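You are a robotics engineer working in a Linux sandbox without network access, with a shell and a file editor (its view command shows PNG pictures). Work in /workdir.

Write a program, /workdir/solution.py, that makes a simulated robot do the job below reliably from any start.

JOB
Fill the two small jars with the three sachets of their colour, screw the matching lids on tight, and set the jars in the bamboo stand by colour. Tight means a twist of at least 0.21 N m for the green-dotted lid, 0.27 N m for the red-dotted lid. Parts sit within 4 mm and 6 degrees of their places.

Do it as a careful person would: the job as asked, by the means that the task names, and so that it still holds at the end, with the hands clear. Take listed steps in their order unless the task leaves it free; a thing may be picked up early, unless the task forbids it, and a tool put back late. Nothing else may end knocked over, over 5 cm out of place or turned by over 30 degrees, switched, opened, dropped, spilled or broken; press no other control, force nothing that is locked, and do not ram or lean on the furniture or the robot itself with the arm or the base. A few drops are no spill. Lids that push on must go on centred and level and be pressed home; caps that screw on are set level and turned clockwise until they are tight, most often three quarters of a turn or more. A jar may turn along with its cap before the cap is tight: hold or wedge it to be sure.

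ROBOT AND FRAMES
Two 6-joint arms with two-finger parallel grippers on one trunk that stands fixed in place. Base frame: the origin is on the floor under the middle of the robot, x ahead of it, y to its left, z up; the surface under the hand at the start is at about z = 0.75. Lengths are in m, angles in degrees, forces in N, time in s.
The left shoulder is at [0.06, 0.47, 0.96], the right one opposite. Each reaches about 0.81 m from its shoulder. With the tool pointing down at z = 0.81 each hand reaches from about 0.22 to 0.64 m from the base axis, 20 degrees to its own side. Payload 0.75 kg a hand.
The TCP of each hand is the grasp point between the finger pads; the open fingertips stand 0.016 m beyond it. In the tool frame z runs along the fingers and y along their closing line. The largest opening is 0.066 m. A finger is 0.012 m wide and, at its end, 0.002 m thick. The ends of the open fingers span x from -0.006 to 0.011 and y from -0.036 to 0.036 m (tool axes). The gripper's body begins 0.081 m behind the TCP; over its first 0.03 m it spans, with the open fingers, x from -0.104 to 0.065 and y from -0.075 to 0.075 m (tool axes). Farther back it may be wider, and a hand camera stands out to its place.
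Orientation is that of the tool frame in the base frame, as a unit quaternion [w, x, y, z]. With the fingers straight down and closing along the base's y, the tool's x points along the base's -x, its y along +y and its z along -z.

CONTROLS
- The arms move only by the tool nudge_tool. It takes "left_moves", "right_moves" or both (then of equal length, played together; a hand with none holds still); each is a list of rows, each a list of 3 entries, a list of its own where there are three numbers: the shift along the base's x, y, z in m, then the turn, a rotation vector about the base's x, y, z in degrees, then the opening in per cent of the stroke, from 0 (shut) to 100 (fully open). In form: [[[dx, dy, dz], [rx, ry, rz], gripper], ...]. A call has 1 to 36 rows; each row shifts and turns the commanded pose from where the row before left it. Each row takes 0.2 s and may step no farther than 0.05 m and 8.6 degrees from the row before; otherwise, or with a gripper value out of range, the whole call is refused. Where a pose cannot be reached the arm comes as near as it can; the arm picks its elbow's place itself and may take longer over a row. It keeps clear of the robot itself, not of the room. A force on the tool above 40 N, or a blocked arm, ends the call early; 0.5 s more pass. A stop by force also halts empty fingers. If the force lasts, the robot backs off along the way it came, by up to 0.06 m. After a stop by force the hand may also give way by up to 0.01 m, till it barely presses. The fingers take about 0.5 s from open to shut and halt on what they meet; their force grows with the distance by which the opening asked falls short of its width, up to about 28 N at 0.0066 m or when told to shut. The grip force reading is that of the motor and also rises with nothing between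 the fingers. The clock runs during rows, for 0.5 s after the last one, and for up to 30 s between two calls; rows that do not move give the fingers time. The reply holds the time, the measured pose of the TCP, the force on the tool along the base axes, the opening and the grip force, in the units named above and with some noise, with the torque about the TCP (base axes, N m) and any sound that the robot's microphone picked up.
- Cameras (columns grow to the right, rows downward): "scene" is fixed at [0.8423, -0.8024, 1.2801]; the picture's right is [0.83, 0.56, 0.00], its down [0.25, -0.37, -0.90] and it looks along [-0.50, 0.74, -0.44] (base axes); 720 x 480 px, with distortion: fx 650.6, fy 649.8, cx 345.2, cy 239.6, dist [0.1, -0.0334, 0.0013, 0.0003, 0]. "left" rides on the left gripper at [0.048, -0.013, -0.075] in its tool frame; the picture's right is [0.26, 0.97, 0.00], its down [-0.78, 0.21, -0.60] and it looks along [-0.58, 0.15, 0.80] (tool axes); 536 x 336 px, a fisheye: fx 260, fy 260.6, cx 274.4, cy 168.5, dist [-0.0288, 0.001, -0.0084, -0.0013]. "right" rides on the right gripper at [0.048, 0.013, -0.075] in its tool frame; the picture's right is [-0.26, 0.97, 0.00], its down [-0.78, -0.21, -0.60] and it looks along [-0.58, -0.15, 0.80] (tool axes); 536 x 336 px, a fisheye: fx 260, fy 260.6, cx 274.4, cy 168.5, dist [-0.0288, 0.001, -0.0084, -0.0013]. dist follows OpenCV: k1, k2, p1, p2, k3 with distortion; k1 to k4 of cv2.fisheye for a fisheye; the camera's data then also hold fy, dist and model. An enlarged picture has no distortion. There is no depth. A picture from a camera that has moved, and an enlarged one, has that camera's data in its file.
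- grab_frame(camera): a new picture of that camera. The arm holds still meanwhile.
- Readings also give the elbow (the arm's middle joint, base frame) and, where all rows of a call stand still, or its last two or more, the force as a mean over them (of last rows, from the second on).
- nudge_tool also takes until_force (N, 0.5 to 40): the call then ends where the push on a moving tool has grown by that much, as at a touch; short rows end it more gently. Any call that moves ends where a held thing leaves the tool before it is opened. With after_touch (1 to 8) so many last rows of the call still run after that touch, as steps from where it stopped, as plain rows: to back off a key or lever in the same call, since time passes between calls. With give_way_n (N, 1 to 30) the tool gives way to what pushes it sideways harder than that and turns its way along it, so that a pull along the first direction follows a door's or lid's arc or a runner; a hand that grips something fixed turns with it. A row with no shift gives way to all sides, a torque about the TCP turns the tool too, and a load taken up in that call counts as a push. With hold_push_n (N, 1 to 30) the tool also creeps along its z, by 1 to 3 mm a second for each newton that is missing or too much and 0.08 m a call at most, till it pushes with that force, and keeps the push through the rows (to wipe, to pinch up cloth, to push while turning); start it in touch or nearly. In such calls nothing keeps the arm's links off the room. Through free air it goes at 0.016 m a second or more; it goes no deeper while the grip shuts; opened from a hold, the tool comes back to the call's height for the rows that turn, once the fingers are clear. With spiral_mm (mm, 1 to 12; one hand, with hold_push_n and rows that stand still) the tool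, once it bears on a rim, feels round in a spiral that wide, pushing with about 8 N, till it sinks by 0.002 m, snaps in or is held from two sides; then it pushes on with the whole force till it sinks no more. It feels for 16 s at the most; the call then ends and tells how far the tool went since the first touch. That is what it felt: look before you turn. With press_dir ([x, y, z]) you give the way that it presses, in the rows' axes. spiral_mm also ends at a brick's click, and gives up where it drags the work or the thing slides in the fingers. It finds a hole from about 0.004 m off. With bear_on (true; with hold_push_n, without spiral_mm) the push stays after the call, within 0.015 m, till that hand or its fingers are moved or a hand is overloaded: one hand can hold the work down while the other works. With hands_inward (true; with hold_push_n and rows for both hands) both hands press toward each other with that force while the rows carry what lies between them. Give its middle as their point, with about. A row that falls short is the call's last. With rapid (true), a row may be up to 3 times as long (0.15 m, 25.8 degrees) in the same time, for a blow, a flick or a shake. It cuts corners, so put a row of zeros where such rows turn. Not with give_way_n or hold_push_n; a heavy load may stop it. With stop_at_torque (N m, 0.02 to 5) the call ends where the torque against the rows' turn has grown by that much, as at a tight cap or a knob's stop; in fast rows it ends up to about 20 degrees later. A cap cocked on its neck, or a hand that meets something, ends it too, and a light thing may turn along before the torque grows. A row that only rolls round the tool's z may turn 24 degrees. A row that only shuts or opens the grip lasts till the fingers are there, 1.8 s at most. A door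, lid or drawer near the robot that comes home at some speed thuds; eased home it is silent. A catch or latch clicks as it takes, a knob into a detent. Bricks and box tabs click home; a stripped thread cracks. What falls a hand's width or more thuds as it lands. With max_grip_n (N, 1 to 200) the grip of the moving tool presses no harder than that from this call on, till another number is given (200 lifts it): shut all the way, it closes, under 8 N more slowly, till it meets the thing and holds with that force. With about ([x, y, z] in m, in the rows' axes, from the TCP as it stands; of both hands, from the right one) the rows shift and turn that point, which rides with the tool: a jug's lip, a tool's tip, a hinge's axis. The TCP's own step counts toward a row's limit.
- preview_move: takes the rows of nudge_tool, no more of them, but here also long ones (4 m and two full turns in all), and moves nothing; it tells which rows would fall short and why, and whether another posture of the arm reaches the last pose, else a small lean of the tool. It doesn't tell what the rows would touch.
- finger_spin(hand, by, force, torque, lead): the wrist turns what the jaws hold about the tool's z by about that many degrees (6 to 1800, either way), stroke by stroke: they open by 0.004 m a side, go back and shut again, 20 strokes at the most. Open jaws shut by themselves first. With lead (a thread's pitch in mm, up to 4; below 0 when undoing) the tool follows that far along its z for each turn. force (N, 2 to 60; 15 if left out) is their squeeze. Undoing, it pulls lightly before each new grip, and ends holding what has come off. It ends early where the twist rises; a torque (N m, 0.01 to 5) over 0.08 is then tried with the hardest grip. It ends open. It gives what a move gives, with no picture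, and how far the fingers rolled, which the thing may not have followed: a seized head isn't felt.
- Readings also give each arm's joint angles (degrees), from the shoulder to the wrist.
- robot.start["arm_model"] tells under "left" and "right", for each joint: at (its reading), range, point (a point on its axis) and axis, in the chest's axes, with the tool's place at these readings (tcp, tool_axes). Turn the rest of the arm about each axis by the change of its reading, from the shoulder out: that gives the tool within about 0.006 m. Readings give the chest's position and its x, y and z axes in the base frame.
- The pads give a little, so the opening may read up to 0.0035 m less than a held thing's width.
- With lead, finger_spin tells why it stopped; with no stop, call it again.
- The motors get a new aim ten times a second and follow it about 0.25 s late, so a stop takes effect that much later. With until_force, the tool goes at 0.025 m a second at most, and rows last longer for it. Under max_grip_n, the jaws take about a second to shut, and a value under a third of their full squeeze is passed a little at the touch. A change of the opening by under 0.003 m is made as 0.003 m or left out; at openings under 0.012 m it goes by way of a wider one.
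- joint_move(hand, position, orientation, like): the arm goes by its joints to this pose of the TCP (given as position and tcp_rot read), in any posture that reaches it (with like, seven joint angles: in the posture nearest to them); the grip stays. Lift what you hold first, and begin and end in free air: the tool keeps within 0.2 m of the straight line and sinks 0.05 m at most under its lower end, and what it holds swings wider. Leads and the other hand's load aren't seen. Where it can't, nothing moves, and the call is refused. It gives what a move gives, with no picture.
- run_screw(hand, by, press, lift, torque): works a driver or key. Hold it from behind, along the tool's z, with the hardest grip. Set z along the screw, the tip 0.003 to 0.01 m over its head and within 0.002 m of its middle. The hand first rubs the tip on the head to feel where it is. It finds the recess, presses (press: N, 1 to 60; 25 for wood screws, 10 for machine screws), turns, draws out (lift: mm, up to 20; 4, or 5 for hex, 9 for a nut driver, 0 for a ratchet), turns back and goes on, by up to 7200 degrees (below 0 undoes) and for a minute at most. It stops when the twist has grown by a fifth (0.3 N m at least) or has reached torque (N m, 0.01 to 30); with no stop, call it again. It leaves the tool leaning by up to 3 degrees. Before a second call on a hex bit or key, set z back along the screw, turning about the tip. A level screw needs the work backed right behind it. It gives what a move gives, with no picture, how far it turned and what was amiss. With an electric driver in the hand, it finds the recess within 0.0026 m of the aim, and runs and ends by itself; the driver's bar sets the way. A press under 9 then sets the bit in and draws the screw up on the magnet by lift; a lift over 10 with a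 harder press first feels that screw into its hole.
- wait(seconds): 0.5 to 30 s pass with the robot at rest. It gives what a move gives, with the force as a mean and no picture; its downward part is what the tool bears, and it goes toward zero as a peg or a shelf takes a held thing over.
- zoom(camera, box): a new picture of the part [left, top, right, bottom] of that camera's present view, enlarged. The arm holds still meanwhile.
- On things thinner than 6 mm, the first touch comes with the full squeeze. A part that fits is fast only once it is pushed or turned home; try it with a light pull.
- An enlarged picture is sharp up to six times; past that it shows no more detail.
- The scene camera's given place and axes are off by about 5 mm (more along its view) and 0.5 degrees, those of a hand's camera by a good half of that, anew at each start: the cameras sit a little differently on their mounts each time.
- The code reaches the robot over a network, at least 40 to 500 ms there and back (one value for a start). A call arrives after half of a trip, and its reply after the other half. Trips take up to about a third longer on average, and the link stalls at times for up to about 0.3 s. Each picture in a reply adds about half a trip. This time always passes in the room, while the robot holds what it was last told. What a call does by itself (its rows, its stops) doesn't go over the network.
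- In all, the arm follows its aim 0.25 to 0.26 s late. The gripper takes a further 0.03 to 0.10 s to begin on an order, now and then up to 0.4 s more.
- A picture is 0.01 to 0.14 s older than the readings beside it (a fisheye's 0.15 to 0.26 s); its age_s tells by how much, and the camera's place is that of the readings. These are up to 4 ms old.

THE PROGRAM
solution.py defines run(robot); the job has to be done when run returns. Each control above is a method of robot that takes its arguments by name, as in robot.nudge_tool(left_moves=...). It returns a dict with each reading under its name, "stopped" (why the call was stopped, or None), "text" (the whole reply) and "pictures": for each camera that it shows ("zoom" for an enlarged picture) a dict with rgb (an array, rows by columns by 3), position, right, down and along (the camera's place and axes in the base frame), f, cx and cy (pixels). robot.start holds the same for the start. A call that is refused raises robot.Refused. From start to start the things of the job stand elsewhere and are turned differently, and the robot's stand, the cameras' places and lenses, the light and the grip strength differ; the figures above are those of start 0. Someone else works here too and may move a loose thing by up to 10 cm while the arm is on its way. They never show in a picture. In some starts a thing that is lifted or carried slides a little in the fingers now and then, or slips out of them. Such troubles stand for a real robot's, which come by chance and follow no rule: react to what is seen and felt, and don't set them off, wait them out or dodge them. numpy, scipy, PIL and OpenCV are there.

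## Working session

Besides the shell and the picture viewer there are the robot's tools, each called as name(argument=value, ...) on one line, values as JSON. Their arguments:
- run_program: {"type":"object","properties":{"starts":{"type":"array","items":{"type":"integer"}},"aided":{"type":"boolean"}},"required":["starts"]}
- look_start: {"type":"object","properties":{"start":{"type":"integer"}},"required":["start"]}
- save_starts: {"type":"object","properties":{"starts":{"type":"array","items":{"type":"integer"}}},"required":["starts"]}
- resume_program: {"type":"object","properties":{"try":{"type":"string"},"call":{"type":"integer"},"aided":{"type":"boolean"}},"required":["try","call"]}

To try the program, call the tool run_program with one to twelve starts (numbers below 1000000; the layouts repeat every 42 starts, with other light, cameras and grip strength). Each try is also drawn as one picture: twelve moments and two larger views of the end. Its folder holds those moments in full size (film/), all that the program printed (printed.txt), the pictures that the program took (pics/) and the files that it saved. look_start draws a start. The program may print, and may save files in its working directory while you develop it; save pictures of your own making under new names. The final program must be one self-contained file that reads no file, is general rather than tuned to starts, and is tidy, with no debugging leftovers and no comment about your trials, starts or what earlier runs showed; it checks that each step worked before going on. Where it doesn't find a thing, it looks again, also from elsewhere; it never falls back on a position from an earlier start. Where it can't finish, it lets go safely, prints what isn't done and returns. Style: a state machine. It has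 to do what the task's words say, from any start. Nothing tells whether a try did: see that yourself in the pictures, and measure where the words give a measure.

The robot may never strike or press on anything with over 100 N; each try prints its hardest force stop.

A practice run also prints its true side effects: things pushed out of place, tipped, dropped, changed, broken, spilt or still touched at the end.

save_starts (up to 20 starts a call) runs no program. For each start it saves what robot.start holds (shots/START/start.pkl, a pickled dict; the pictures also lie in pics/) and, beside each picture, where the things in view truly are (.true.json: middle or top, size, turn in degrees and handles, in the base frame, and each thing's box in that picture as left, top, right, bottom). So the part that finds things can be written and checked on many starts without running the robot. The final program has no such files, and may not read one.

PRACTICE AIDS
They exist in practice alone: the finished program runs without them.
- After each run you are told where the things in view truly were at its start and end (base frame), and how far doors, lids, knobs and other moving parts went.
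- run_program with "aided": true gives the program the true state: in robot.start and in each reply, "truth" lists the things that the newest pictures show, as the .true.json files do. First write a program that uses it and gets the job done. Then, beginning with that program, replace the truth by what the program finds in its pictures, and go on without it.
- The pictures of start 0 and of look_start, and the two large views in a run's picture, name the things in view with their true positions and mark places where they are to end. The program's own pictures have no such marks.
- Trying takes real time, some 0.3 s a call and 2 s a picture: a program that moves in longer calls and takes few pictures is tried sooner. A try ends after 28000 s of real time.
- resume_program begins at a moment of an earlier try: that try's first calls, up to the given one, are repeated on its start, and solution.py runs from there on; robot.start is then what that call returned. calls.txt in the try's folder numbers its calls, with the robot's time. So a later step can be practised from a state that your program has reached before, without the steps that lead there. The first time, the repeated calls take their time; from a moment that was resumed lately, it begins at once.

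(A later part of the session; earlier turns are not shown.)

```bash
cd /workdir && cat src/00_base.py src/10_picture.py src/20_arm.py
```

```text
"""Fill two jars with tea sachets, screw their lids on tight and set them in the bamboo stand.

The right hand carries the jars and turns the lids. The left hand brings the sachets and steadies each
jar while its lid is turned. The things are found with the hand cameras, and the same sightings correct
the arms' readings. Lengths are in metres, angles in radians and poses are 4 x 4 matrices.
"""
import functools
import heapq
import itertools

import cv2
import numpy as np
from scipy.spatial import ConvexHull

DEG = np.pi / 180
MM = 0.001
X, Y, Z = np.eye(3)
COLOURS = ("green", "red")
TABLE = 0.75
STROKE = 0.066


class Trouble(Exception):
    """A step did not work out."""


def require(condition, complaint):
    if not condition:
        raise Trouble(complaint)


# ---------------------------------------------------------------- geometry

def length(v):
    return np.linalg.norm(v, axis=-1)


def unit(v):
    return v / np.maximum(length(v), 1e-12)[..., None]


def rot(vector):
    return cv2.Rodrigues(np.asarray(vector, float))[0]


def rotvec(matrix):
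    skew = np.array([matrix[2, 1] - matrix[1, 2], matrix[0, 2] - matrix[2, 0], matrix[1, 0] - matrix[0, 1]]) / 2
    angle = np.arctan2(length(skew), (np.trace(matrix) - 1) / 2)
    return unit(skew) * angle if angle < 3 else cv2.Rodrigues(np.ascontiguousarray(matrix))[0].ravel()


def frame(position=(0, 0, 0), axes=np.eye(3)):
    pose = np.eye(4)
    pose[:3, :3], pose[:3, 3] = axes, position
    return pose


def turn(vector):
    return frame(axes=rot(vector))


def twist(six):
    return frame(six[:3], rot(six[3:]))


def inverse(pose):
    return frame(-pose[:3, :3].T @ pose[:3, 3], pose[:3, :3].T)


def apply(pose, points):
    return np.asarray(points) @ pose[:3, :3].T + pose[:3, 3]


def shifted(pose, shift):
    return frame(pose[:3, 3] + shift, pose[:3, :3])


def difference(to, start):
    """Shift and turn, along the base axes, that lead from one pose to another."""
    return np.r_[to[:3, 3] - start[:3, 3], rotvec(to[:3, :3] @ start[:3, :3].T)]


def stepped(pose, step):
    return frame(pose[:3, 3] + step[:3], rot(step[3:]) @ pose[:3, :3])


def adjoint(pose):
    """The matrix that carries a small shift and turn out of the frame at this pose."""
    matrix = np.kron(np.eye(2), pose[:3, :3])
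    matrix[:3, 3:] = np.cross(pose[:3, 3], pose[:3, :3].T).T
    return matrix


def eased(count):
    """Shares of a way, in steps that are shorter at both ends."""
    shares = np.arange(1, count + 1) / count
    return shares - 0.4 * np.sin(2 * np.pi * shares) / (2 * np.pi)


def wrap(angle, period=2 * np.pi):
    return (angle + period / 2) % period - period / 2


def heading(vector):
    return np.arctan2(vector[1], vector[0])


def level(angle):
    return np.array([np.cos(angle), np.sin(angle), 0])


def tilt(pose):
    return np.arccos(np.clip(pose[2, 2], -1, 1))


def apart(pose, other):
    """The distance between two poses as seen from above."""
    return length(pose[:2, 3] - other[:2, 3])


def on_table(xy, yaw=0.0):
    return frame((xy[0], xy[1], TABLE), rot(Z * yaw))


def tool_axes(yaw, pitch=0.0):
    """Fingers down and the camera facing yaw, then swung up that way by pitch."""
    return rot(Z * yaw) @ rot(-Y * pitch) @ np.diag([-1.0, 1, -1])


def backed(tool, distance=0.045):
    return tool @ frame(-Z * distance)


def ring(count):
    angles = (np.arange(count) + 0.5) * 2 * np.pi / count
    return np.stack([np.cos(angles), np.sin(angles), np.zeros(count)], 1)


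def grid(*lines):
    return np.array(list(itertools.product(*lines)), float)


def box(low, high):
    return grid(*zip(low, high))


def block(size, at=np.zeros(3)):
    return box((-0.5, -0.5, 0), (0.5, 0.5, 1)) * size + at


def cylinder(radius, height):
    return np.concatenate([ring(16) * radius * 1.02 + Z * z for z in (0, height)])


class Body:
    """A shape made of convex parts, each given by its corners. With a pose it makes a solid."""

    def __init__(self, *parts):
        self.planes, points = [], []
        for corners in parts:
            hull = ConvexHull(corners)
            self.planes.append(np.unique(hull.equations.round(5), axis=0))
            for face in hull.simplices:
                for a, b in itertools.combinations(corners[np.sort(face)], 2):
                    points.append(np.linspace(a, b, min(int(length(a - b) / 0.02), 12) + 2))
        self.points = np.unique(np.concatenate(points).round(4), axis=0)
        self.middle = (self.points.min(0) + self.points.max(0)) / 2
        self.radius = length(self.points - self.middle).max()

    def distance(self, points):
        return np.min([(points @ planes[:, :3].T + planes[:, 3]).max(-1) for planes in self.planes], axis=0)

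    def hides(self, eye, points):
        """Which of the points lie behind it as seen from the eye."""
        hidden = np.zeros(len(points), bool)
        for planes in self.planes:
            rates = (points - eye) @ planes[:, :3].T + 1e-12
            shares = -(planes[:, :3] @ eye + planes[:, 3]) / rates
            enter, leave = np.where(rates < 0, shares, -9).max(1), np.where(rates > 0, shares, 9).min(1)
            hidden |= (0 < enter) & (enter < np.minimum(leave, 0.99))
        return hidden


def gap(solid, other, enough=0.05):
    """The distance between two solids, roughly so beyond enough."""
    (body, pose), (other_body, other_pose) = solid, other
    relative = inverse(other_pose) @ pose
    rough = other_body.distance(apply(relative, body.middle)) - body.radius
    if rough > enough:
        return rough
    return min(other_body.distance(apply(relative, body.points)).min(),
               body.distance(apply(inverse(relative), other_body.points)).min())


# ---------------------------------------------------------------- choosing among options

UNFIT = 1000.0


def crowding(margin):
    """The cost of a margin: none from 25 mm up, and prohibitive under 2 mm."""
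    return max(0.025 / margin - 1, 0.0) if margin > 2 * MM else UNFIT


def cheapest(options, costs):
    """The option with the least sum of costs, and that sum. costs(option) yields them one by one."""
    queue = [(0.0, number, costs(option), option) for number, option in enumerate(options)]
    while queue and queue[0][0] < UNFIT:
        total, number, rest, option = heapq.heappop(queue)
        cost = next(rest, None)
        if cost is None:
            return option, total
        heapq.heappush(queue, (total + cost, number, rest, option))
    return None, UNFIT


# ---------------------------------------------------------------- pictures

class Picture:
    """An image with its lens and with the camera's pose in the base frame."""

    def __init__(self, data):
        self.rgb = np.asarray(data["rgb"], np.float32)
        self.size = np.array(self.rgb.shape[1::-1])
        self.focal = np.array([data["f"], data.get("fy", data["f"])])
        self.centre = np.array([data["cx"], data["cy"]])
        self.fisheye = data["dist"] if data.get("model") == "fisheye" else None
        u, _, v = np.linalg.svd(np.array([data["right"], data["down"], data["along"]], float).T)
        self.pose = frame(data["position"], u @ v)
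        self.joints = None
        self._maps = {}

    @property
    def eye(self):
        return self.pose[:3, 3]

    def _radius(self, angle):
        """How far from the picture's centre a ray at this angle falls, in focal lengths."""
        if self.fisheye is None:
            return np.tan(angle)
        return angle * np.polyval([*self.fisheye[::-1], 1], angle ** 2)

    def pixels(self, points):
        local = (np.asarray(points) - self.eye) @ self.pose[:3, :3]
        aside = length(local[..., :2]) + 1e-12
        radius = self._radius(np.minimum(np.arctan2(aside, local[..., 2]), 1.4))
        return local[..., :2] * (radius / aside)[..., None] * self.focal + self.centre

    def on_plane(self, pixel, height):
        """Where the ray through a pixel meets the level plane at this height above the table."""
        aside = (pixel - self.centre) / self.focal
        angles = np.linspace(0, 1.4, 300)
        angle = np.interp(length(aside), self._radius(angles), angles)
        ray = self.pose[:3, :3] @ np.r_[unit(aside) * np.sin(angle), np.cos(angle)]
        return self.eye + ray * (TABLE + height - self.eye[2]) / min(ray[2], -0.02)

    def contains(self, pixels, margin=4):
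        return np.all((pixels >= margin) & (pixels <= self.size - 1 - margin), axis=-1)

    def map(self, kind):
        """How much each pixel looks like a kind of surface, from 0 to 1."""
        if kind not in self._maps:
            red, green, blue = np.moveaxis(np.log(cv2.GaussianBlur(self.rgb, (0, 0), 0.9) + 10), -1, 0)
            if kind == "red":
                value = (red - green - np.maximum(green - blue, 0) - 0.1) / 0.5
            elif kind == "green":
                value = (np.minimum(green - red, green - blue) - 0.03) / 0.3
            elif kind == "brown":
                table = (green - blue > 0.1) & (np.abs(red - green - 0.12) < 0.1) & (red > np.log(120))
                value = (red - green - np.median(np.append((red - green)[table], 0.1)) - 0.04) / 0.1
            elif kind == "vivid":
                value = np.maximum(np.ptp([red, green, blue], axis=0) / 0.3 - 1, (np.maximum(red, green) - np.log(220)) / 0.15)
            else:
                value = (np.log(105) - np.maximum(red, np.maximum(green, blue))) / 0.5
            self._maps[kind] = np.clip(value, 0, 1).astype(np.float32)
        return self._maps[kind]

    def sample(self, kind, pixels):
        image = self.rgb if kind == "rgb" else self.map(kind)
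        flat = np.asarray(pixels, np.float32).reshape(-1, 2)
        values = cv2.remap(image, np.resize(flat, (-(-len(flat) // 512), 512, 2)), None, cv2.INTER_LINEAR)
        return values.reshape((-1,) + image.shape[2:])[:len(flat)].reshape(np.shape(pixels)[:-1] + image.shape[2:])

    def patches(self, kind, height, least=25):
        """Where the larger patches of a kind of surface lie, if they are at this height and near the robot."""
        _, _, stats, middles = cv2.connectedComponentsWithStats((self.map(kind) > 0.5).astype(np.uint8))
        points = [self.on_plane(middle, height) for middle in middles[1:][stats[1:, cv2.CC_STAT_AREA] >= least]]
        return [point for point in points if 0.15 < point[0] < 0.85 and abs(point[1]) < 0.8]

    def edges(self, kind, pixels, normals, reach):
        """Where a surface ends along each normal, to a fraction of a pixel, and whether it plainly does."""
        steps = np.arange(-reach - 3, reach + 4.0)
        p = self.sample(kind, pixels[:, None] + normals[:, None] * steps[:, None])
        drop = p[:, :-6] + p[:, 1:-5] + p[:, 2:-4] - p[:, 4:-2] - p[:, 5:-1] - p[:, 6:]
        best = (drop * (1 - 0.3 * (steps[3:-3] / reach) ** 2)).argmax(1)
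        found = pixels + normals * steps[3:-3][best, None]
        colours = self.sample("rgb", found[:, None] + normals[:, None] * np.linspace(-4, 4, 17)[:, None])
        near, far = colours[:, :3].mean(1), colours[:, -3:].mean(1)
        share = np.einsum("ijk,ik->ij", colours - far[:, None], near - far) / (length(near - far)[:, None] ** 2 + 1)
        found += normals * (np.clip(share, 0, 1).sum(1) * 0.5 - 4.25)[:, None]
        return found, (drop.max(1) > 0.75) & self.contains(found)

    def match(self, thing, pose, reach, plane=(X, Y)):
        """Slide a thing's outline in a plane round a pose. Gives the best score, up to 1, and its pose."""
        step = max(MM, reach / 10)
        line = np.arange(-reach, reach + step / 2, step)
        shifts = (grid(line, line) @ np.array(plane))[:, None]
        scores = [np.zeros((len(shifts), 1))]
        for kind, points, outward in thing.outline(apply(inverse(pose), self.eye)):
            if len(points):
                inside, outside = (self.sample(kind, self.pixels(apply(pose, (points + outward * off)[::2]) + shifts))
                                   for off in (-1.2 * step, 1.2 * step))
                scores.append(inside - outside)
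        scores = np.concatenate(scores, 1).mean(1)
        return scores.max(), shifted(pose, shifts[scores.argmax(), 0])


class Sighting:
    """A thing's pose fitted to its edges in one picture. cover is the share of them that fit."""

    def __init__(self, picture, thing, pose, in_view, reaches=(10, 5, 3)):
        self.picture, self.pose, self.cover = picture, pose, 0.0
        prior = 1 / np.where(thing.unseen, 1e-4, [0.01, 0.01, 0.01, 0.05, 0.05, 0.1]) ** 2
        for reach in reaches:
            points, found, normals, total = self._edges(thing, in_view, reach)
            if len(points) < 14:
                self.cover = 0.0
                return
            start = self.pose

            def misses(step):
                return np.sum((picture.pixels(apply(start @ twist(step), points)) - found) * normals, 1)

            step, scale = np.zeros(6), max(reach / 5, 0.4 * thing.roughness)
            for looseness in (4, 3, 2, 1, 1, 1, 1):
                miss = misses(step)
                slopes = np.stack([(misses(step + d) - miss) / 1e-5 for d in np.eye(6) * 1e-5], 1)
                weights = 1 / (scale ** 2 + (miss / looseness) ** 2)
                self.information = slopes.T @ (slopes * weights[:, None]) + np.diag(prior)
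                drift = difference(inverse(pose) @ start @ twist(step), frame())
                step -= np.linalg.solve(self.information, slopes.T @ (miss * weights) + prior * drift)
            self.pose = start @ twist(step)
            self.cover = np.sum(np.abs(misses(step)) < thing.roughness) / total

    def _edges(self, thing, in_view, reach):
        picture, rows, total = self.picture, [np.zeros((0, 7))], 0
        for kind, points, outward in thing.outline(apply(inverse(self.pose), picture.eye)):
            if len(points) < 3:
                continue
            pixels = picture.pixels(apply(self.pose, points))
            away = picture.pixels(apply(self.pose, points + outward * MM)) - pixels
            ahead, behind = np.roll(pixels, -1, 0) - pixels, pixels - np.roll(pixels, 1, 0)
            lengths = length([ahead, behind])
            along = np.where((lengths[0] < lengths[1])[:, None], ahead, behind)
            along = np.where((lengths.max(0) < 1.3 * lengths.min(0))[:, None], ahead + behind, along)
            normals = unit(along[:, ::-1] * [1, -1])
            normals *= np.sign(np.sum(normals * away, 1))[:, None]
            found, plain = picture.edges(kind, pixels, normals, reach)
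            visible = in_view(apply(self.pose, points))
            rows.append(np.concatenate([points, found, normals], 1)[plain & visible])
            total += visible.sum()
        rows = np.concatenate(rows)
        return rows[:, :3], rows[:, 3:5], rows[:, 5:], total


# ---------------------------------------------------------------- arms

@functools.lru_cache(maxsize=None)
def hand_body(opening_mm):
    """Fingers, rail, cameras, motor and wrist, in the tool's frame."""
    half = opening_mm / 2
    finger = np.concatenate([grid((-2, 8), (half, half + 2), [17]), grid((-22, 28), (half + 4, half + 22), (-40, -68))])
    parts = (finger, finger * (1, -1, 1), box((-30, -75, -95), (35, 75, -68)), box((35, -30, -92), (65, 30, -72)),
             box((-110, -24, -135), (17, 24, -92)), box((-35, -35, -230), (35, 35, -95)))
    return Body(*(part * MM for part in parts))


class Arm:
    """One arm with its camera. Its poses are true ones: the readings, corrected by its calibration."""

    LOW = np.array([-172, -101, 4, -172, -102, -172]) * DEG
    HIGH = np.array([172, 68, 175, 172, 123, 172]) * DEG
    LEAST_STEP = np.array([0.05, 0.05, 0.07, 0.15, 0.12, 0.25]) * DEG
    FOREARM = Body(box((-0.02, -0.04, -0.04), (0.3, 0.04, 0.04)))
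    holder = None

    def __init__(self, robot, side, pair):
        self.robot, self.side, self.pair = robot, side, pair
        model = robot.start["arm_model"][side]
        points, chest = np.array(model["point"]), np.array(robot.start["chest position"])
        self.shoulder = chest + points[1]
        self.upper, self.fore, self.hand = length(np.diff([*points[1::2], model["tcp"]], axis=0))
        self.crank = np.arccos((points[3] - points[1])[2] / self.upper) - model["at"][1] * DEG
        self.signs = np.array([1, 1, 1, 1, 1, 1] if side == "right" else [-1, 1, 1, -1, 1, -1])
        self.lens = Picture(robot.start["pictures"][side])
        self.mount = inverse(frame(chest + model["tcp"], np.array(model["tool_axes"]).T)) @ self.lens.pose
        self.errors, self.slots = np.zeros(12), None
        self.grip = 100.0
        self.lag = np.zeros((6, 2))
        self.lag_doubt = np.array([np.diag([0, slack * DEG]) ** 2 for slack in (0.05, 0.2, 0.1, 0.05, 0.08, 0.05)])
        self._read(robot.start)
        self._restart(self._lead(self.joints, 0))

    # -- kinematics

    def links(self, q):
        """The poses of the forearm and of the tool at these joint angles."""
        waist = rot(Z * q[0])
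        elbow = self.shoulder + waist @ rot(Y * (q[1] + self.crank)) @ Z * self.upper
        forearm = waist @ rot(Y * (q[1] + q[2] - np.pi / 2))
        hand = forearm @ rot(X * q[3]) @ rot(Y * q[4]) @ rot(X * q[5])
        tcp = elbow + forearm[:, 0] * self.fore + hand[:, 0] * self.hand
        return frame(elbow, forearm), frame(tcp, hand @ rot(Y * np.pi / 2))

    def forward(self, q):
        return self.links(q)[1]

    def solve(self, tool, near=None):
        """The joint angles for a tool pose, stretched toward it if it is too far."""
        to_wrist = tool[:3, 3] - tool[:3, 2] * self.hand - self.shoulder
        span, upper, fore = length(to_wrist), self.upper, self.fore
        lift = np.arccos(np.clip((upper ** 2 + span ** 2 - fore ** 2) / (2 * upper * span), -1, 1))
        bend = np.arccos(np.clip((span ** 2 - upper ** 2 - fore ** 2) / (2 * upper * fore), -1, 1))
        q = np.zeros(6)
        q[:3] = heading(to_wrist), np.arctan2(length(to_wrist[:2]), to_wrist[2]) - lift - self.crank, bend + self.crank
        m = (rot(Z * q[0]) @ rot(Y * (q[1] + q[2] - np.pi / 2))).T @ tool[:3, :3] @ rot(-Y * np.pi / 2)
        q[3:] = np.arctan2(m[1, 0], -m[2, 0]), np.arccos(np.clip(m[0, 0], -1, 1)), np.arctan2(m[0, 1], m[0, 2])
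        if np.abs(wrap(q - (0 if near is None else near)))[[3, 5]] @ (2, 1) > 1.5 * np.pi:
            q[3:] = wrap(q[3] + np.pi), -q[4], wrap(q[5] + np.pi)
        return q if near is None else near + wrap(q - near)

    def tool_at(self, q):
        return self.forward(q + self.errors[:6])

    def camera_at(self, q):
        return self.tool_at(q) @ self.mount @ twist(self.errors[6:])

    def joints_for(self, tool, near=None):
        return self.solve(tool, near) - self.errors[:6]

    def bearing(self, point):
        return heading(point - self.shoulder)

    def strain(self, q):
        """The cost of coming near the arm's full stretch or a joint's limit."""
        stretch = (self.upper + self.fore) * (1 - np.cos((q[2] - self.crank) / 2))
        return crowding(stretch) + crowding(0.3 * min((q - self.LOW).min(), (self.HIGH - q).min()))

    def wobble(self, tool):
        """The cost of working where the arm follows small moves badly: stretched out or with an awkward wrist."""
        q = self.joints_for(tool)
        return ((max(0, 72 * DEG - q[2] + self.crank) / (12 * DEG)) ** 2 + min(3, crowding(0.08 * abs(q[4])))
                + min(3, max(0, abs(q[3]) / (8 * DEG) - 9)))

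    def solids(self, q, opening=None):
        forearm, tool = self.links(q + self.errors[:6])
        return [(hand_body(round((self.opening if opening is None else opening) / MM)), tool), (self.FOREARM, forearm)]

    # -- readings

    @property
    def pose(self):
        return self.tool_at(self.joints)

    @property
    def opening(self):
        return self.reading[self.side + "_opening"]

    @property
    def torque(self):
        return np.array(self.reading[self.side + "_wrist_torque"])

    def _read(self, reply):
        self.reading = reply
        w, *v = reply[self.side + "_tcp_rot"]
        tool = frame(reply[self.side + "_position"], rot(unit(np.array(v)) * 2 * np.arctan2(length(v), w)))
        angles = np.delete(reply[self.side + "_joint angles"], 2) * DEG * self.signs
        self.joints = self.solve(tool, angles) if abs(angles[4]) > 10 * DEG and angles[2] > 25 * DEG else angles

    # -- motion

    def _lead(self, q, ways):
        """How far the command must lead each joint: against its weight, and against friction on its way."""
        upper, fore, hand = np.sin(q[1] + self.crank), np.sin(q[1] + q[2]), np.sin(q[1] + q[2] + q[4])
        sag = np.array([0, 1.04 * upper + 0.71 * fore + 0.4 * hand, 0.05 * fore + 0.32 * hand, 0, 0.24 * hand, 0])
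        slack = np.array([0.16, 0.86 + 0.45 * upper, 0.4 + 0.11 * upper, 0.08, 0.22, 0.15])
        return (ways * slack - sag) * DEG + self.lag[:, 0] + ways * self.lag[:, 1]

    def _learn_lag(self, moved, ways, misses):
        """Correct the lead of each joint that was to move by how far it has missed its goal."""
        self.lag_doubt[:, 0, 0] += (0.04 * DEG) ** 2 + (0.003 * length(moved)) ** 2
        for j in np.flatnonzero(ways):
            h = np.array([1, ways[j]])
            gain = self.lag_doubt[j] @ h / (h @ self.lag_doubt[j] @ h + (0.12 * DEG) ** 2)
            self.lag[j] += gain * np.clip(misses[j], -DEG, DEG)
            self.lag_doubt[j] -= np.outer(gain, h @ self.lag_doubt[j])

    def _restart(self, lead):
        """At the start and after a stop the command begins anew from about where the tool is."""
        self.lag[:, 0] = 0
        self.lag_doubt[:, 0, 0] += (0.3 * DEG) ** 2
        self.command = self.forward(self.joints + lead)

    def send(self, poses, **options):
        """Command poses as they are."""
        rows = []
        for pose in poses:
            step = difference(pose, self.command)
            count = int(max(length(step[:3]) / 0.049, length(step[3:]) / (8.4 * DEG))) + 1
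            shift, spin = np.round(step[:3] / count, 4), np.round(step[3:] / count / DEG, 1)
            rows += [[shift.tolist(), spin.tolist(), self.grip]] * count
            self.command = stepped(self.command, np.r_[shift, spin * DEG] * count)
        for first in range(0, len(rows), 36):
            reply = self.robot.nudge_tool(**{self.side + "_moves": rows[first:first + 36]}, **options)
            for arm in self.pair:
                arm._read(reply)
            short = [name for name in reply if "out of reach" in name]
            if reply["stopped"] or short:
                self._restart(0 if reply["stopped"] else self._lead(self.joints, 0))
                raise Trouble(f"the {self.side} arm was stopped: {reply['stopped'] or reply[short[0]]}")

    def at_rest(self, q):
        """The command that just bears the arm's weight, so that it doesn't creep on."""
        return self.forward(q + self._lead(q, 0))

    def follow(self, path, touching=False):
        """Lead the arm through a list of joint angles, one a row, making up for the joints' lag."""
        before = q = self.joints
        ways, poses = np.zeros(6), []
        for goal in path + path[-1:] * 2:
            moving = np.abs(goal - q) > self.LEAST_STEP
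            ways, q = np.where(moving, np.sign(goal - q), ways), np.where(moving, goal, q)
            poses.append(self.forward(q + self._lead(q, ways)))
        self.send(poses + [self.at_rest(q)])
        if not touching:
            self._learn_lag(q - before, ways, q - self.joints)

    def line(self, q, goal, speed=0.15):
        """Joint angles, one a row, that take the tool straight to a pose."""
        start, path = self.tool_at(q), [q]
        step = difference(goal, start)
        for share in eased(int(1.4 * max(length(step[:3]) / (0.2 * speed), length(step[3:]) / (7 * DEG))) + 1):
            ahead = self.joints_for(stepped(start, step * share), path[-1])
            path += list(np.linspace(path[-1], ahead, int(np.abs(ahead - path[-1]).max() / (10 * DEG)) + 2)[1:])
        return path[1:]

    def arc(self, q, goal):
        """Joint angles, one a row, that take the tool to a pose by turning all joints evenly."""
        change = self.joints_for(goal) - q
        count = int(np.abs(change * [2, 2, 1.5, 1, 1, 0.8]).max() / (5 * DEG)) + 1
        return [q + change * share for share in eased(count)]

    def roll_to(self, angle):
        """Joint angles, one a row, that turn the last joint alone."""
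        change = np.eye(6)[5] * (angle - self.joints[5])
        return [self.joints + change * share for share in eased(int(abs(change[5]) / (6 * DEG)) + 1)]

    def move(self, *goals, speed=0.06, touching=False):
        path = [self.joints]
        for goal in goals:
            path += self.line(path[-1], goal, speed)
        self.follow(path[1:], touching)

    def miss(self, goal):
        step = difference(goal, self.pose)
        return max(length(step[:3]), 0.1 * length(step[3:]))

    def settle(self, goal, within=MM, speed=0.06):
        """Go straight to a pose through free air and trim till it is met that nearly."""
        if self.miss(goal) > 4 * MM:
            self.move(goal, speed=speed)
        for _ in range(8):
            if self.miss(goal) < within:
                return
            self.follow([self.joints + 0.9 * (self.joints_for(goal, self.joints) - self.joints)])
        require(self.miss(goal) < within + 2 * MM, f"the {self.side} hand doesn't get to its aim")

    def set_grip(self, width, force=200):
        self.grip = float(np.clip(100 * width / STROKE, 0, 100))
        self.send([self.command] * 3, max_grip_n=force)

    # -- camera

    def _picture(self, data):
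        picture = Picture(data)
        self.joints = picture.joints = self.solve(picture.pose @ inverse(self.mount), self.joints)
        picture.pose = self.camera_at(self.joints)
        return picture

    def look(self):
        return self._picture(self.robot.grab_frame(camera=self.side)["pictures"][self.side])

    def zoom(self, points):
        """An enlarged picture of these points, as far as the camera has them in view."""
        self.lens.pose = self.camera_at(self.joints)
        pixels = np.clip(self.lens.pixels(points), 0, self.lens.size)
        half = np.clip(np.ptp(pixels, axis=0).max() / 2 + 6, 40, 160)
        middle = np.clip((pixels.min(0) + pixels.max(0)) / 2, half, self.lens.size - half)
        corners = np.clip(np.r_[middle - half, middle + half], 0, np.tile(self.lens.size, 2))
        return self._picture(self.robot.zoom(camera=self.side, box=corners.tolist())["pictures"]["zoom"])
```

```bash
cd /workdir && cat src/30_things.py src/40_scene.py src/45_table.py
```

```text
# ---------------------------------------------------------------- things

class Thing:
    """Something whose pose is kept in the frame of its holder: a hand, another thing or (None) the room.

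    Its own frame has the origin in the middle of its foot. outline(eye) lists, for an eye in that frame,
    (kind of surface, points on that surface's edge, directions that lead off the surface).
    guesses(picture) lists poses on the table where a picture may show it. roughness is how many pixels its
    edges stray from the outline, and unseen marks the shifts and turns that its outline doesn't tell.
    """

    body = width = None
    is_round, grip_force, eye_level = False, 200, 0.02
    least_cover, roughness = 0.6, 1.2

    def __init__(self, name, colour=None):
        self.name, self.colour = name, colour
        self.holder = self.anchor = self.errors = self.slots = None
        self.is_missed = True

    @property
    def unseen(self):
        return 0, 0, 0, 0, 0, self.is_round

    @property
    def found(self):
        return all(link.anchor is not None for link in self.chain if isinstance(link, Thing))

    @property
    def held(self):
        """Its pose in its holder's frame."""
        return self.anchor @ twist(self.errors)

    @property
    def pose(self):
        return self.holder.pose @ self.held if self.holder else self.held

    @property
    def chain(self):
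        """Itself, its holder, that one's holder and so on."""
        links = [self]
        while links[-1].holder:
            links.append(links[-1].holder)
        return links

    def at(self, height):
        return apply(self.pose, Z * height)


def box_rim(size, eye):
    """Points and outward directions on the silhouette of a flat box that is seen from above."""
    points, outward, half = [], [], np.array(size) / 2
    for out, along, count in ((X, Y, 24), (Y, X, 40), (-X, Y, 24), (-Y, X, 40)):
        middle = out * half + Z * (0 if (eye - out * half) @ out > 0 else size[2])
        points.append(middle + np.outer(np.linspace(-0.92, 0.92, count), along * half))
        outward.append(np.tile(out, (count, 1)))
    return np.concatenate(points), np.concatenate(outward)


class Lid(Thing):
    RADIUS, HEIGHT, DOT_RADIUS, DOT_HEIGHT = 0.030, 0.016, 0.015, 0.0155
    TIGHT = {"green": 0.21, "red": 0.27}
    body, width, is_round = Body(cylinder(RADIUS, HEIGHT)), 2 * RADIUS, True

    def outline(self, eye):
        return [(self.colour, ring(72) * self.DOT_RADIUS + Z * self.DOT_HEIGHT, ring(72))]

    def guesses(self, picture):
        return [on_table(point) for point in picture.patches(self.colour, self.DOT_HEIGHT)]


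class Jar(Thing):
    RADIUS, HEIGHT, BAND = 0.0291, 0.134, (0.0627, 0.0907)
    LID_SET, LID_HOME = 0.126, 0.1215
    body, width = Body(cylinder(RADIUS, HEIGHT)), 2 * RADIUS
    is_round, least_cover, eye_level = True, 0.4, np.mean(BAND)

    def outline(self, eye):
        """The near half of its coloured band. From low down the far half shows behind the lower edge."""
        (low, high), facing = self.BAND, heading(eye)
        half = np.arccos(min(1, self.RADIUS / max(length(eye[:2]), 1e-6)))
        arc = np.array([level(facing + angle) for angle in np.linspace(-0.9, 0.9, 40) * half]) * self.RADIUS
        rims = [(high, Z)] + [(low, -Z)] * bool(eye[2] > low + 4 * MM)
        points, outward = [arc + Z * height for height, _ in rims], [np.tile(way, (40, 1)) for _, way in rims]
        for side in (level(facing - half), level(facing + half)):
            points.append(side * self.RADIUS + np.outer(np.linspace(low + 3 * MM, high - 3 * MM, 12), Z))
            outward.append(np.tile(side, (12, 1)))
        return [(self.colour, np.concatenate(points), np.concatenate(outward))]

    def guesses(self, picture):
        points = picture.patches(self.colour, np.mean(self.BAND), 60)
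        return [on_table(point + level(heading(point - picture.eye)) * 0.015) for point in points]


class Stand(Thing):
    SIZE, WELLS = (0.176, 0.084, 0.024), {"green": X * -0.047, "red": X * 0.047}
    FELT, LIP = (0.0259, 0.0062), (0.0318, 0.0242)
    body = Body(block(SIZE))

    def well(self, colour):
        return self.pose @ frame(self.WELLS[colour] + Z * self.FELT[1])

    def outline(self, eye):
        """In each well the edge of the felt and the part of the lip that hides it."""
        parts = []
        for colour, centre in self.WELLS.items():
            points, outward = [], []
            for (radius, height), (other_radius, other_height) in ((self.FELT, self.LIP), (self.LIP, self.FELT)):
                edge = centre + ring(60) * radius + Z * height
                crossing = eye + (edge - eye) * (other_height - eye[2]) / (height - eye[2])
                seen = length((crossing - centre)[:, :2]) < other_radius - MM
                points.append(edge[seen])
                outward.append(ring(60)[seen])
            parts.append((colour, np.concatenate(points), np.concatenate(outward)))
        return parts

    def guesses(self, picture):
        pairs = itertools.product(*(picture.patches(colour, 0.015) for colour in COLOURS))
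        return [on_table((green + red) / 2, heading(red - green)) for green, red in pairs
                if 0.075 < length(red - green) < 0.115]


class Rack(Thing):
    PLATE, POCKET = (0.172, 0.084, 0.006), (0.048, 0.018, 0.05)
    PLACES = grid((-0.056, 0, 0.056), (-0.022, 0.022), [0])
    body = Body(block(PLATE), block((0.16, 0.062, POCKET[2])))

    def outline(self, eye):
        """The rim of its plate, as far as the pockets leave it in view."""
        points, outward = box_rim(self.PLATE, eye)
        seen = ~Rack.pockets().hides(eye, points + outward * MM)
        return [("brown", points[seen], outward[seen])]

    @staticmethod
    @functools.lru_cache(maxsize=None)
    def pockets():
        return Body(*(block(np.add(Rack.POCKET, 3 * MM), place) for place in Rack.PLACES))

    def guesses(self, picture):
        return [on_table(point, yaw) for point in picture.patches("brown", 0.025, 600)
                for yaw in np.arange(-np.pi, 0, 7.5 * DEG)]


class Sachet(Thing):
    SIZE = (0.036, 0.007, 0.120)
    body, width, grip_force = Body(block(SIZE)), SIZE[1], 8
    least_cover, roughness, unseen = 0.55, 3.0, (0, 1, 0, 1, 0, 1)

    def outline(self, eye):
        """Its long edges below the fingers, and the line where its glossy print begins above the grey seam."""
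        heights = np.linspace(0.015, 0.085, 20)
        edge = np.outer(np.interp(heights, (0.015, 0.033), (0.0172, 0.0164)), X) + np.outer(heights, Z)
        foot = np.outer(np.linspace(-0.014, 0.014, 20), X) + Z * 0.0127
        return [(self.colour, np.concatenate([edge, edge * (-1, 1, 1)]), np.repeat([X, -X], 20, axis=0)),
                ("vivid", foot, np.tile(-Z, (20, 1)))]


class Fingertips(Thing):
    EDGES = np.array([[(7.8, 1.75, 16.8), (11.1, 8.65, 0.8), (1, 0, 0.3)],
                      [(-2.0, 0, 16.6), (7.8, 0, 16.8), (0, 0, 1)],
                      [(-2.0, 0, 16.6), (-7.6, 1.55, 0.6), (-1, 0, 0)]])

    def outline(self, eye):
        shares = np.linspace(0.15, 0.85, 12)[:, None]
        return [("dark", ((start + (end - start) * shares) * MM + Y * self.holder.opening / 2) * mirror,
                 np.tile(off, (12, 1))) for mirror in ((1, 1, 1), (1, -1, 1)) for start, end, off in self.EDGES]


# ---------------------------------------------------------------- what is known

class Scene:
    """The things' poses and the errors of the arms' readings, estimated together by a Kalman filter."""

    ARM_SPREAD = np.r_[np.array([1, 0.7, 0.7, 2, 2, 2]) * DEG, [3 * MM] * 3, [0.3 * DEG] * 3]
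    VIEW_NOISE = np.r_[[0.4 * MM] * 3, [0.08 * DEG] * 3]
    STANDING = np.r_[0.03, 0.03, 0.3 * MM, 0.05 * DEG, 0.05 * DEG, 0.2]
    GRIPPED = np.r_[2 * MM, 0.3 * MM, 2 * MM, 0.7 * DEG, 3 * DEG, 0.7 * DEG]
    FIXED = np.zeros(6)
    BENCH = (Body(box((-0.2, -0.8, 0.5), (0.16, 0.8, 0.83))), frame())

    def __init__(self, robot):
        self.arms = []
        self.arms += [Arm(robot, side, self.arms) for side in ("left", "right")]
        self.jars = {colour: Jar(colour + " jar", colour) for colour in COLOURS}
        self.lids = {colour: Lid(colour + "-dotted lid", colour) for colour in COLOURS}
        self.stand, self.rack = Stand("stand"), Rack("rack")
        self.sachets = [Sachet("sachet") for _ in Rack.PLACES]
        self.fingertips = {arm: Fingertips("fingertips") for arm in self.arms}
        self.loose = [self.stand, *self.lids.values(), *self.jars.values(), self.rack]
        self.things = self.loose + self.sachets
        members = self.arms + self.things + list(self.fingertips.values())
        ends = np.cumsum([12 if member in self.arms else 6 for member in members])
        self.state, self.doubt = np.zeros(ends[-1]), np.zeros((ends[-1], ends[-1]))
        for member, first, end in zip(members, np.r_[0, ends], ends):
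            member.slots, member.errors = np.arange(first, end), self.state[first:end]
        for arm, tips in self.fingertips.items():
            self.doubt[arm.slots, arm.slots] = self.ARM_SPREAD ** 2
            self.put(tips, arm, frame(), self.FIXED)
        for sachet, place in zip(self.sachets, Rack.PLACES):
            self.put(sachet, self.rack, frame(place + Z * Rack.PLATE[2]), self.FIXED)
        self.postures = {arm: arm.joints for arm in self.arms}

    # -- bookkeeping

    def put(self, thing, holder, held, spread):
        """Forget where a thing has been seen and expect it at a pose in a holder's frame."""
        thing.holder, thing.anchor, thing.errors[:] = holder, held, 0
        self.doubt[thing.slots] = self.doubt[:, thing.slots] = 0
        self.loosen(thing, spread)

    def loosen(self, thing, spread):
        """Allow for a thing's having shifted. In a hand the spread is one about the TCP."""
        lever = adjoint(inverse(thing.anchor)) if thing.holder in self.arms else np.eye(6)
        self.doubt[np.ix_(thing.slots, thing.slots)] += lever * spread ** 2 @ lever.T

    def put_down(self, thing, pose, height=0.0):
        self.put(thing, None, shifted(on_table(pose[:2, 3], heading(pose[:3, 0])), Z * height), self.STANDING)

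    def put_in_hand(self, thing, arm):
        """The thing's x is made the way the hand faces, as far as its shape allows."""
        held = inverse(arm.pose) @ thing.pose
        facing = heading(held[2, :3] - held[0, :3])
        held = held @ turn(Z * (facing if thing.is_round else facing - wrap(facing, np.pi)))
        self.put(thing, arm, shifted(held, -Y * held[1, 3]), self.GRIPPED)

    def held_by(self, holder):
        return [thing for thing in self.things if thing.holder is holder]

    def solids(self, *left_out):
        """All that is known to be in the room, but for some things or arms and whatever they hold."""
        things = [thing for thing in self.things if thing.found and not set(thing.chain) & set(left_out)]
        solids = [(thing.body, thing.pose) for thing in things if not isinstance(thing.holder, Jar) or thing in self.loose]
        return [self.BENCH] + solids + [solid for arm in self.arms if arm not in left_out for solid in arm.solids(arm.joints)]

    # -- seeing

    def view(self, arm, picture, thing=None):
        """A test of which points a hand's picture shows, with nothing but the thing itself in the way."""
        pose = thing.pose if thing else None
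        solids = [solid for solid in self.solids() if not np.array_equal(solid[1], pose)]
        blockers = [(body, inverse(pose)) for body, pose in solids + arm.solids(picture.joints)[:1]]

        def in_view(points):
            seen = picture.contains(picture.pixels(points))
            for body, back in blockers:
                seen &= ~body.hides(apply(back, picture.eye), apply(back, points))
            return seen
        return in_view

    def absorb(self, arm, thing, sighting):
        """Take in a sighting, unless it doesn't agree with what is known."""
        for each in self.arms:
            self.doubt[each.slots[:6], each.slots[:6]] += (0.08 * DEG) ** 2 * np.abs(each.joints - self.postures[each])
            self.postures[each] = each.joints
        slots = np.unique(np.concatenate([link.slots for link in [arm] + thing.chain]))
        back, before = inverse(sighting.pose) @ sighting.picture.pose, self.state.copy()

        def miss(change):
            self.state[slots] = before[slots] + change
            return difference(back @ inverse(arm.camera_at(sighting.picture.joints)) @ thing.pose, frame())

        noise = np.linalg.inv(sighting.information) + adjoint(back) * self.VIEW_NOISE ** 2 @ adjoint(back).T
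        noise += np.diag(thing.unseen)
        change = np.zeros_like(before)
        for _ in range(3):
            now = miss(change[slots])
            slopes = np.stack([(miss(change[slots] + d) - now) / 1e-6 for d in np.eye(len(slots)) * 1e-6], 1)
            surprise = slopes @ change[slots] - now
            weight = np.linalg.inv(slopes @ self.doubt[np.ix_(slots, slots)] @ slopes.T + noise)
            gain = self.doubt[:, slots] @ slopes.T @ weight
            change = gain @ surprise
        sighting.oddness = np.sqrt(surprise @ weight @ surprise)
        agrees = sighting.oddness < 7
        self.state[:] = before + change * agrees
        self.doubt -= gain @ slopes @ self.doubt[slots] * agrees
        self.doubt = (self.doubt + self.doubt.T) / 2
        return agrees

    def shown(self, arm, thing):
        """The points of a thing's outline that a hand's camera should have in view, and their share."""
        arm.lens.pose, arm.lens.joints = arm.camera_at(arm.joints), arm.joints
        parts = thing.outline(apply(inverse(thing.pose), arm.lens.eye))
        points = apply(thing.pose, np.concatenate([part[1] for part in parts]))
        seen = self.view(arm, arm.lens, thing)(points)
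        return points[seen], seen.mean()

    def rough_fit(self, picture, thing, pose, reach):
        """The best match for a thing that may have slid over the table, or slid and swivelled between the fingers."""
        if thing.holder not in self.arms:
            return picture.match(thing, pose, reach)[1]
        hand = thing.holder.pose
        poses = [hand @ turn(Y * swivel * 3 * reach) @ inverse(hand) @ pose for swivel in range(-3, 4)]
        return max((picture.match(thing, each, reach, hand[:3, [0, 2]].T) for each in poses), key=lambda match: match[0])[1]

    def sight(self, arm, thing, reach=0.008):
        """Measure a thing within reach of where it is expected. Tells whether it is there."""
        points, share = self.shown(arm, thing)
        if share < 0.25:
            return False
        picture = arm.zoom((points[:, None] + box([-reach / 2] * 3, [reach / 2] * 3)).reshape(-1, 3))
        pose = self.rough_fit(picture, thing, self.rough_fit(picture, thing, thing.pose, reach), 5 * MM)
        sighting = Sighting(picture, thing, pose, self.view(arm, picture, thing))
        if sighting.cover < thing.least_cover:
            return False
        if not self.absorb(arm, thing, sighting):
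            doubt = self.doubt.copy()
            self.loosen(thing, self.GRIPPED * 6 if thing.holder in self.arms else self.STANDING)
            if not self.absorb(arm, thing, sighting):
                self.doubt = doubt
                return False
        thing.is_missed = False
        return True

    def track(self, arm, thing):
        """Measure a thing that may have shifted a little, on the table or in the fingers."""
        if thing.holder in self.arms:
            self.loosen(thing, self.GRIPPED / 2)
        return self.sight(arm, thing) or self.sight(arm, thing, 0.035)

    def sight_fingertips(self, arm):
        tips = self.fingertips[arm]
        picture = arm.zoom(apply(arm.pose, box((-0.015, -0.048, 0), (0.018, 0.048, 0.022))))
        sighting = Sighting(picture, tips, arm.pose, lambda points: picture.contains(picture.pixels(points)), (30, 10, 4))
        return sighting.cover > 0.7 and self.absorb(arm, tips, sighting)

    def discover(self, arm, picture, thing):
        """Search a wide picture for a thing that stands on the table, and measure it if it is there."""
        last_known = thing.found and thing.pose.copy()
        others = [other for other in self.loose if not other.is_missed and not other.holder]
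        guesses = [pose for pose in thing.guesses(picture)
                   if all(other.body.distance(apply(inverse(other.pose), pose[:3, 3] + Z * 0.01)) > 0.01 for other in others)]
        matches = sorted((picture.match(thing, pose, 0.025) for pose in guesses), key=lambda match: -match[0])
        for score, pose in matches[:2]:
            if score > 0.3:
                self.put_down(thing, pose)
                if self.sight(arm, thing, 0.012):
                    return True
        thing.anchor = None
        if last_known is not False:
            self.put_down(thing, last_known)
        return False

    def colour_votes(self, arm, picture, sachet):
        """How much of a sachet's face shows each colour, and how much of that face is in view."""
        toward = unit(apply(inverse(sachet.pose), picture.eye) - Z * 0.08)[1]
        face = grid(np.linspace(-0.012, 0.012, 5), [np.sign(toward) * 3.5 * MM], np.linspace(0.06, 0.104, 12))
        points = apply(sachet.pose, face)
        pixels, seen = picture.pixels(points), self.view(arm, picture, sachet)(points)
        shares = [picture.sample(colour, pixels) > 0.4 for colour in COLOURS] + [seen]
        return np.mean(np.array(shares) & seen, 1) * abs(toward)


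class TableMap:
    """Where the table is bare, and where low or tall clutter may stand.

    A place is free at some height if the cameras have seen the table top's colour through it.
    """

    CELL, LOW_CLUTTER = 0.01, 0.08
    LINES = np.arange(0.1, 0.9, CELL), np.arange(-0.7, 0.7, CELL)

    def __init__(self, scene, views):
        cells, shape = grid(*self.LINES, [TABLE]), [len(line) for line in self.LINES]
        near = np.min([thing.body.distance(apply(inverse(thing.pose), cells + Z * MM)) for thing in scene.loose], 0)
        heights, votes = (0, 0.065, 0.11), np.zeros((3, len(cells)))
        for arm, picture in views:
            picture.pose = arm.camera_at(picture.joints)
            in_view, tints = scene.view(arm, picture), np.diff(np.log(picture.sample("rgb", picture.pixels(cells)) + 10))
            seen = in_view(cells) & (unit(picture.eye - cells)[:, 2] > 0.3)
            round_things = seen & (near > 0.015) & (near < 0.04)
            if round_things.sum() > 20:
                vote = seen * np.where(length(tints - np.median(tints[round_things], 0)) < 0.14, 3, -1)
                for layer, height in zip(votes, heights):
                    behind = picture.eye + (cells - picture.eye) / (1 - height / (picture.eye[2] - TABLE))
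                    layer += self._at(vote.reshape(shape), behind)
        bare = cv2.medianBlur(((votes[0] > 0) | (near < 0.008)).astype(np.uint8).reshape(shape), 5)
        table = cv2.fillConvexPoly(np.zeros_like(bare), cv2.convexHull(cv2.findNonZero(bare)), 1)
        disc = cv2.getStructuringElement(cv2.MORPH_ELLIPSE, (9, 9))
        low, tall = (cv2.morphologyEx((layer < 0).reshape(shape) & within, cv2.MORPH_OPEN, disc)
                     for layer, within in zip(votes[1:], (table, table & (1 - bare))))
        self.room, self.low, self.tall = self._depths(bare), self._depths(low), self._depths(tall)

    def _depths(self, mask):
        """How deep each cell lies in a region; below zero outside it."""
        inside, outside = (cv2.distanceTransform(part, cv2.DIST_L2, 5) for part in (mask, 1 - mask))
        return np.clip(np.where(mask, inside - 0.5, 0.5 - outside) * self.CELL, -1, 1)

    def _at(self, layer, points):
        return layer[tuple(np.clip(np.round((points[..., i] - line[0]) / self.CELL).astype(int), 0, len(line) - 1)
                           for i, line in enumerate(self.LINES))]

    def room_at(self, points):
        """How far bare table stretches round each point."""
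        return self._at(self.room, points)

    def cost(self, solids):
        """The cost of coming near clutter. It is never prohibitive, since the map is on the safe side."""
        points = np.concatenate([apply(pose, body.points) for body, pose in solids])
        low = np.minimum(self._at(self.low, points), TABLE + self.LOW_CLUTTER - points[:, 2])
        return max(0.0, max(low.max(), self._at(self.tall, points).max()) / 0.006 + 3) ** 2 / 2
```

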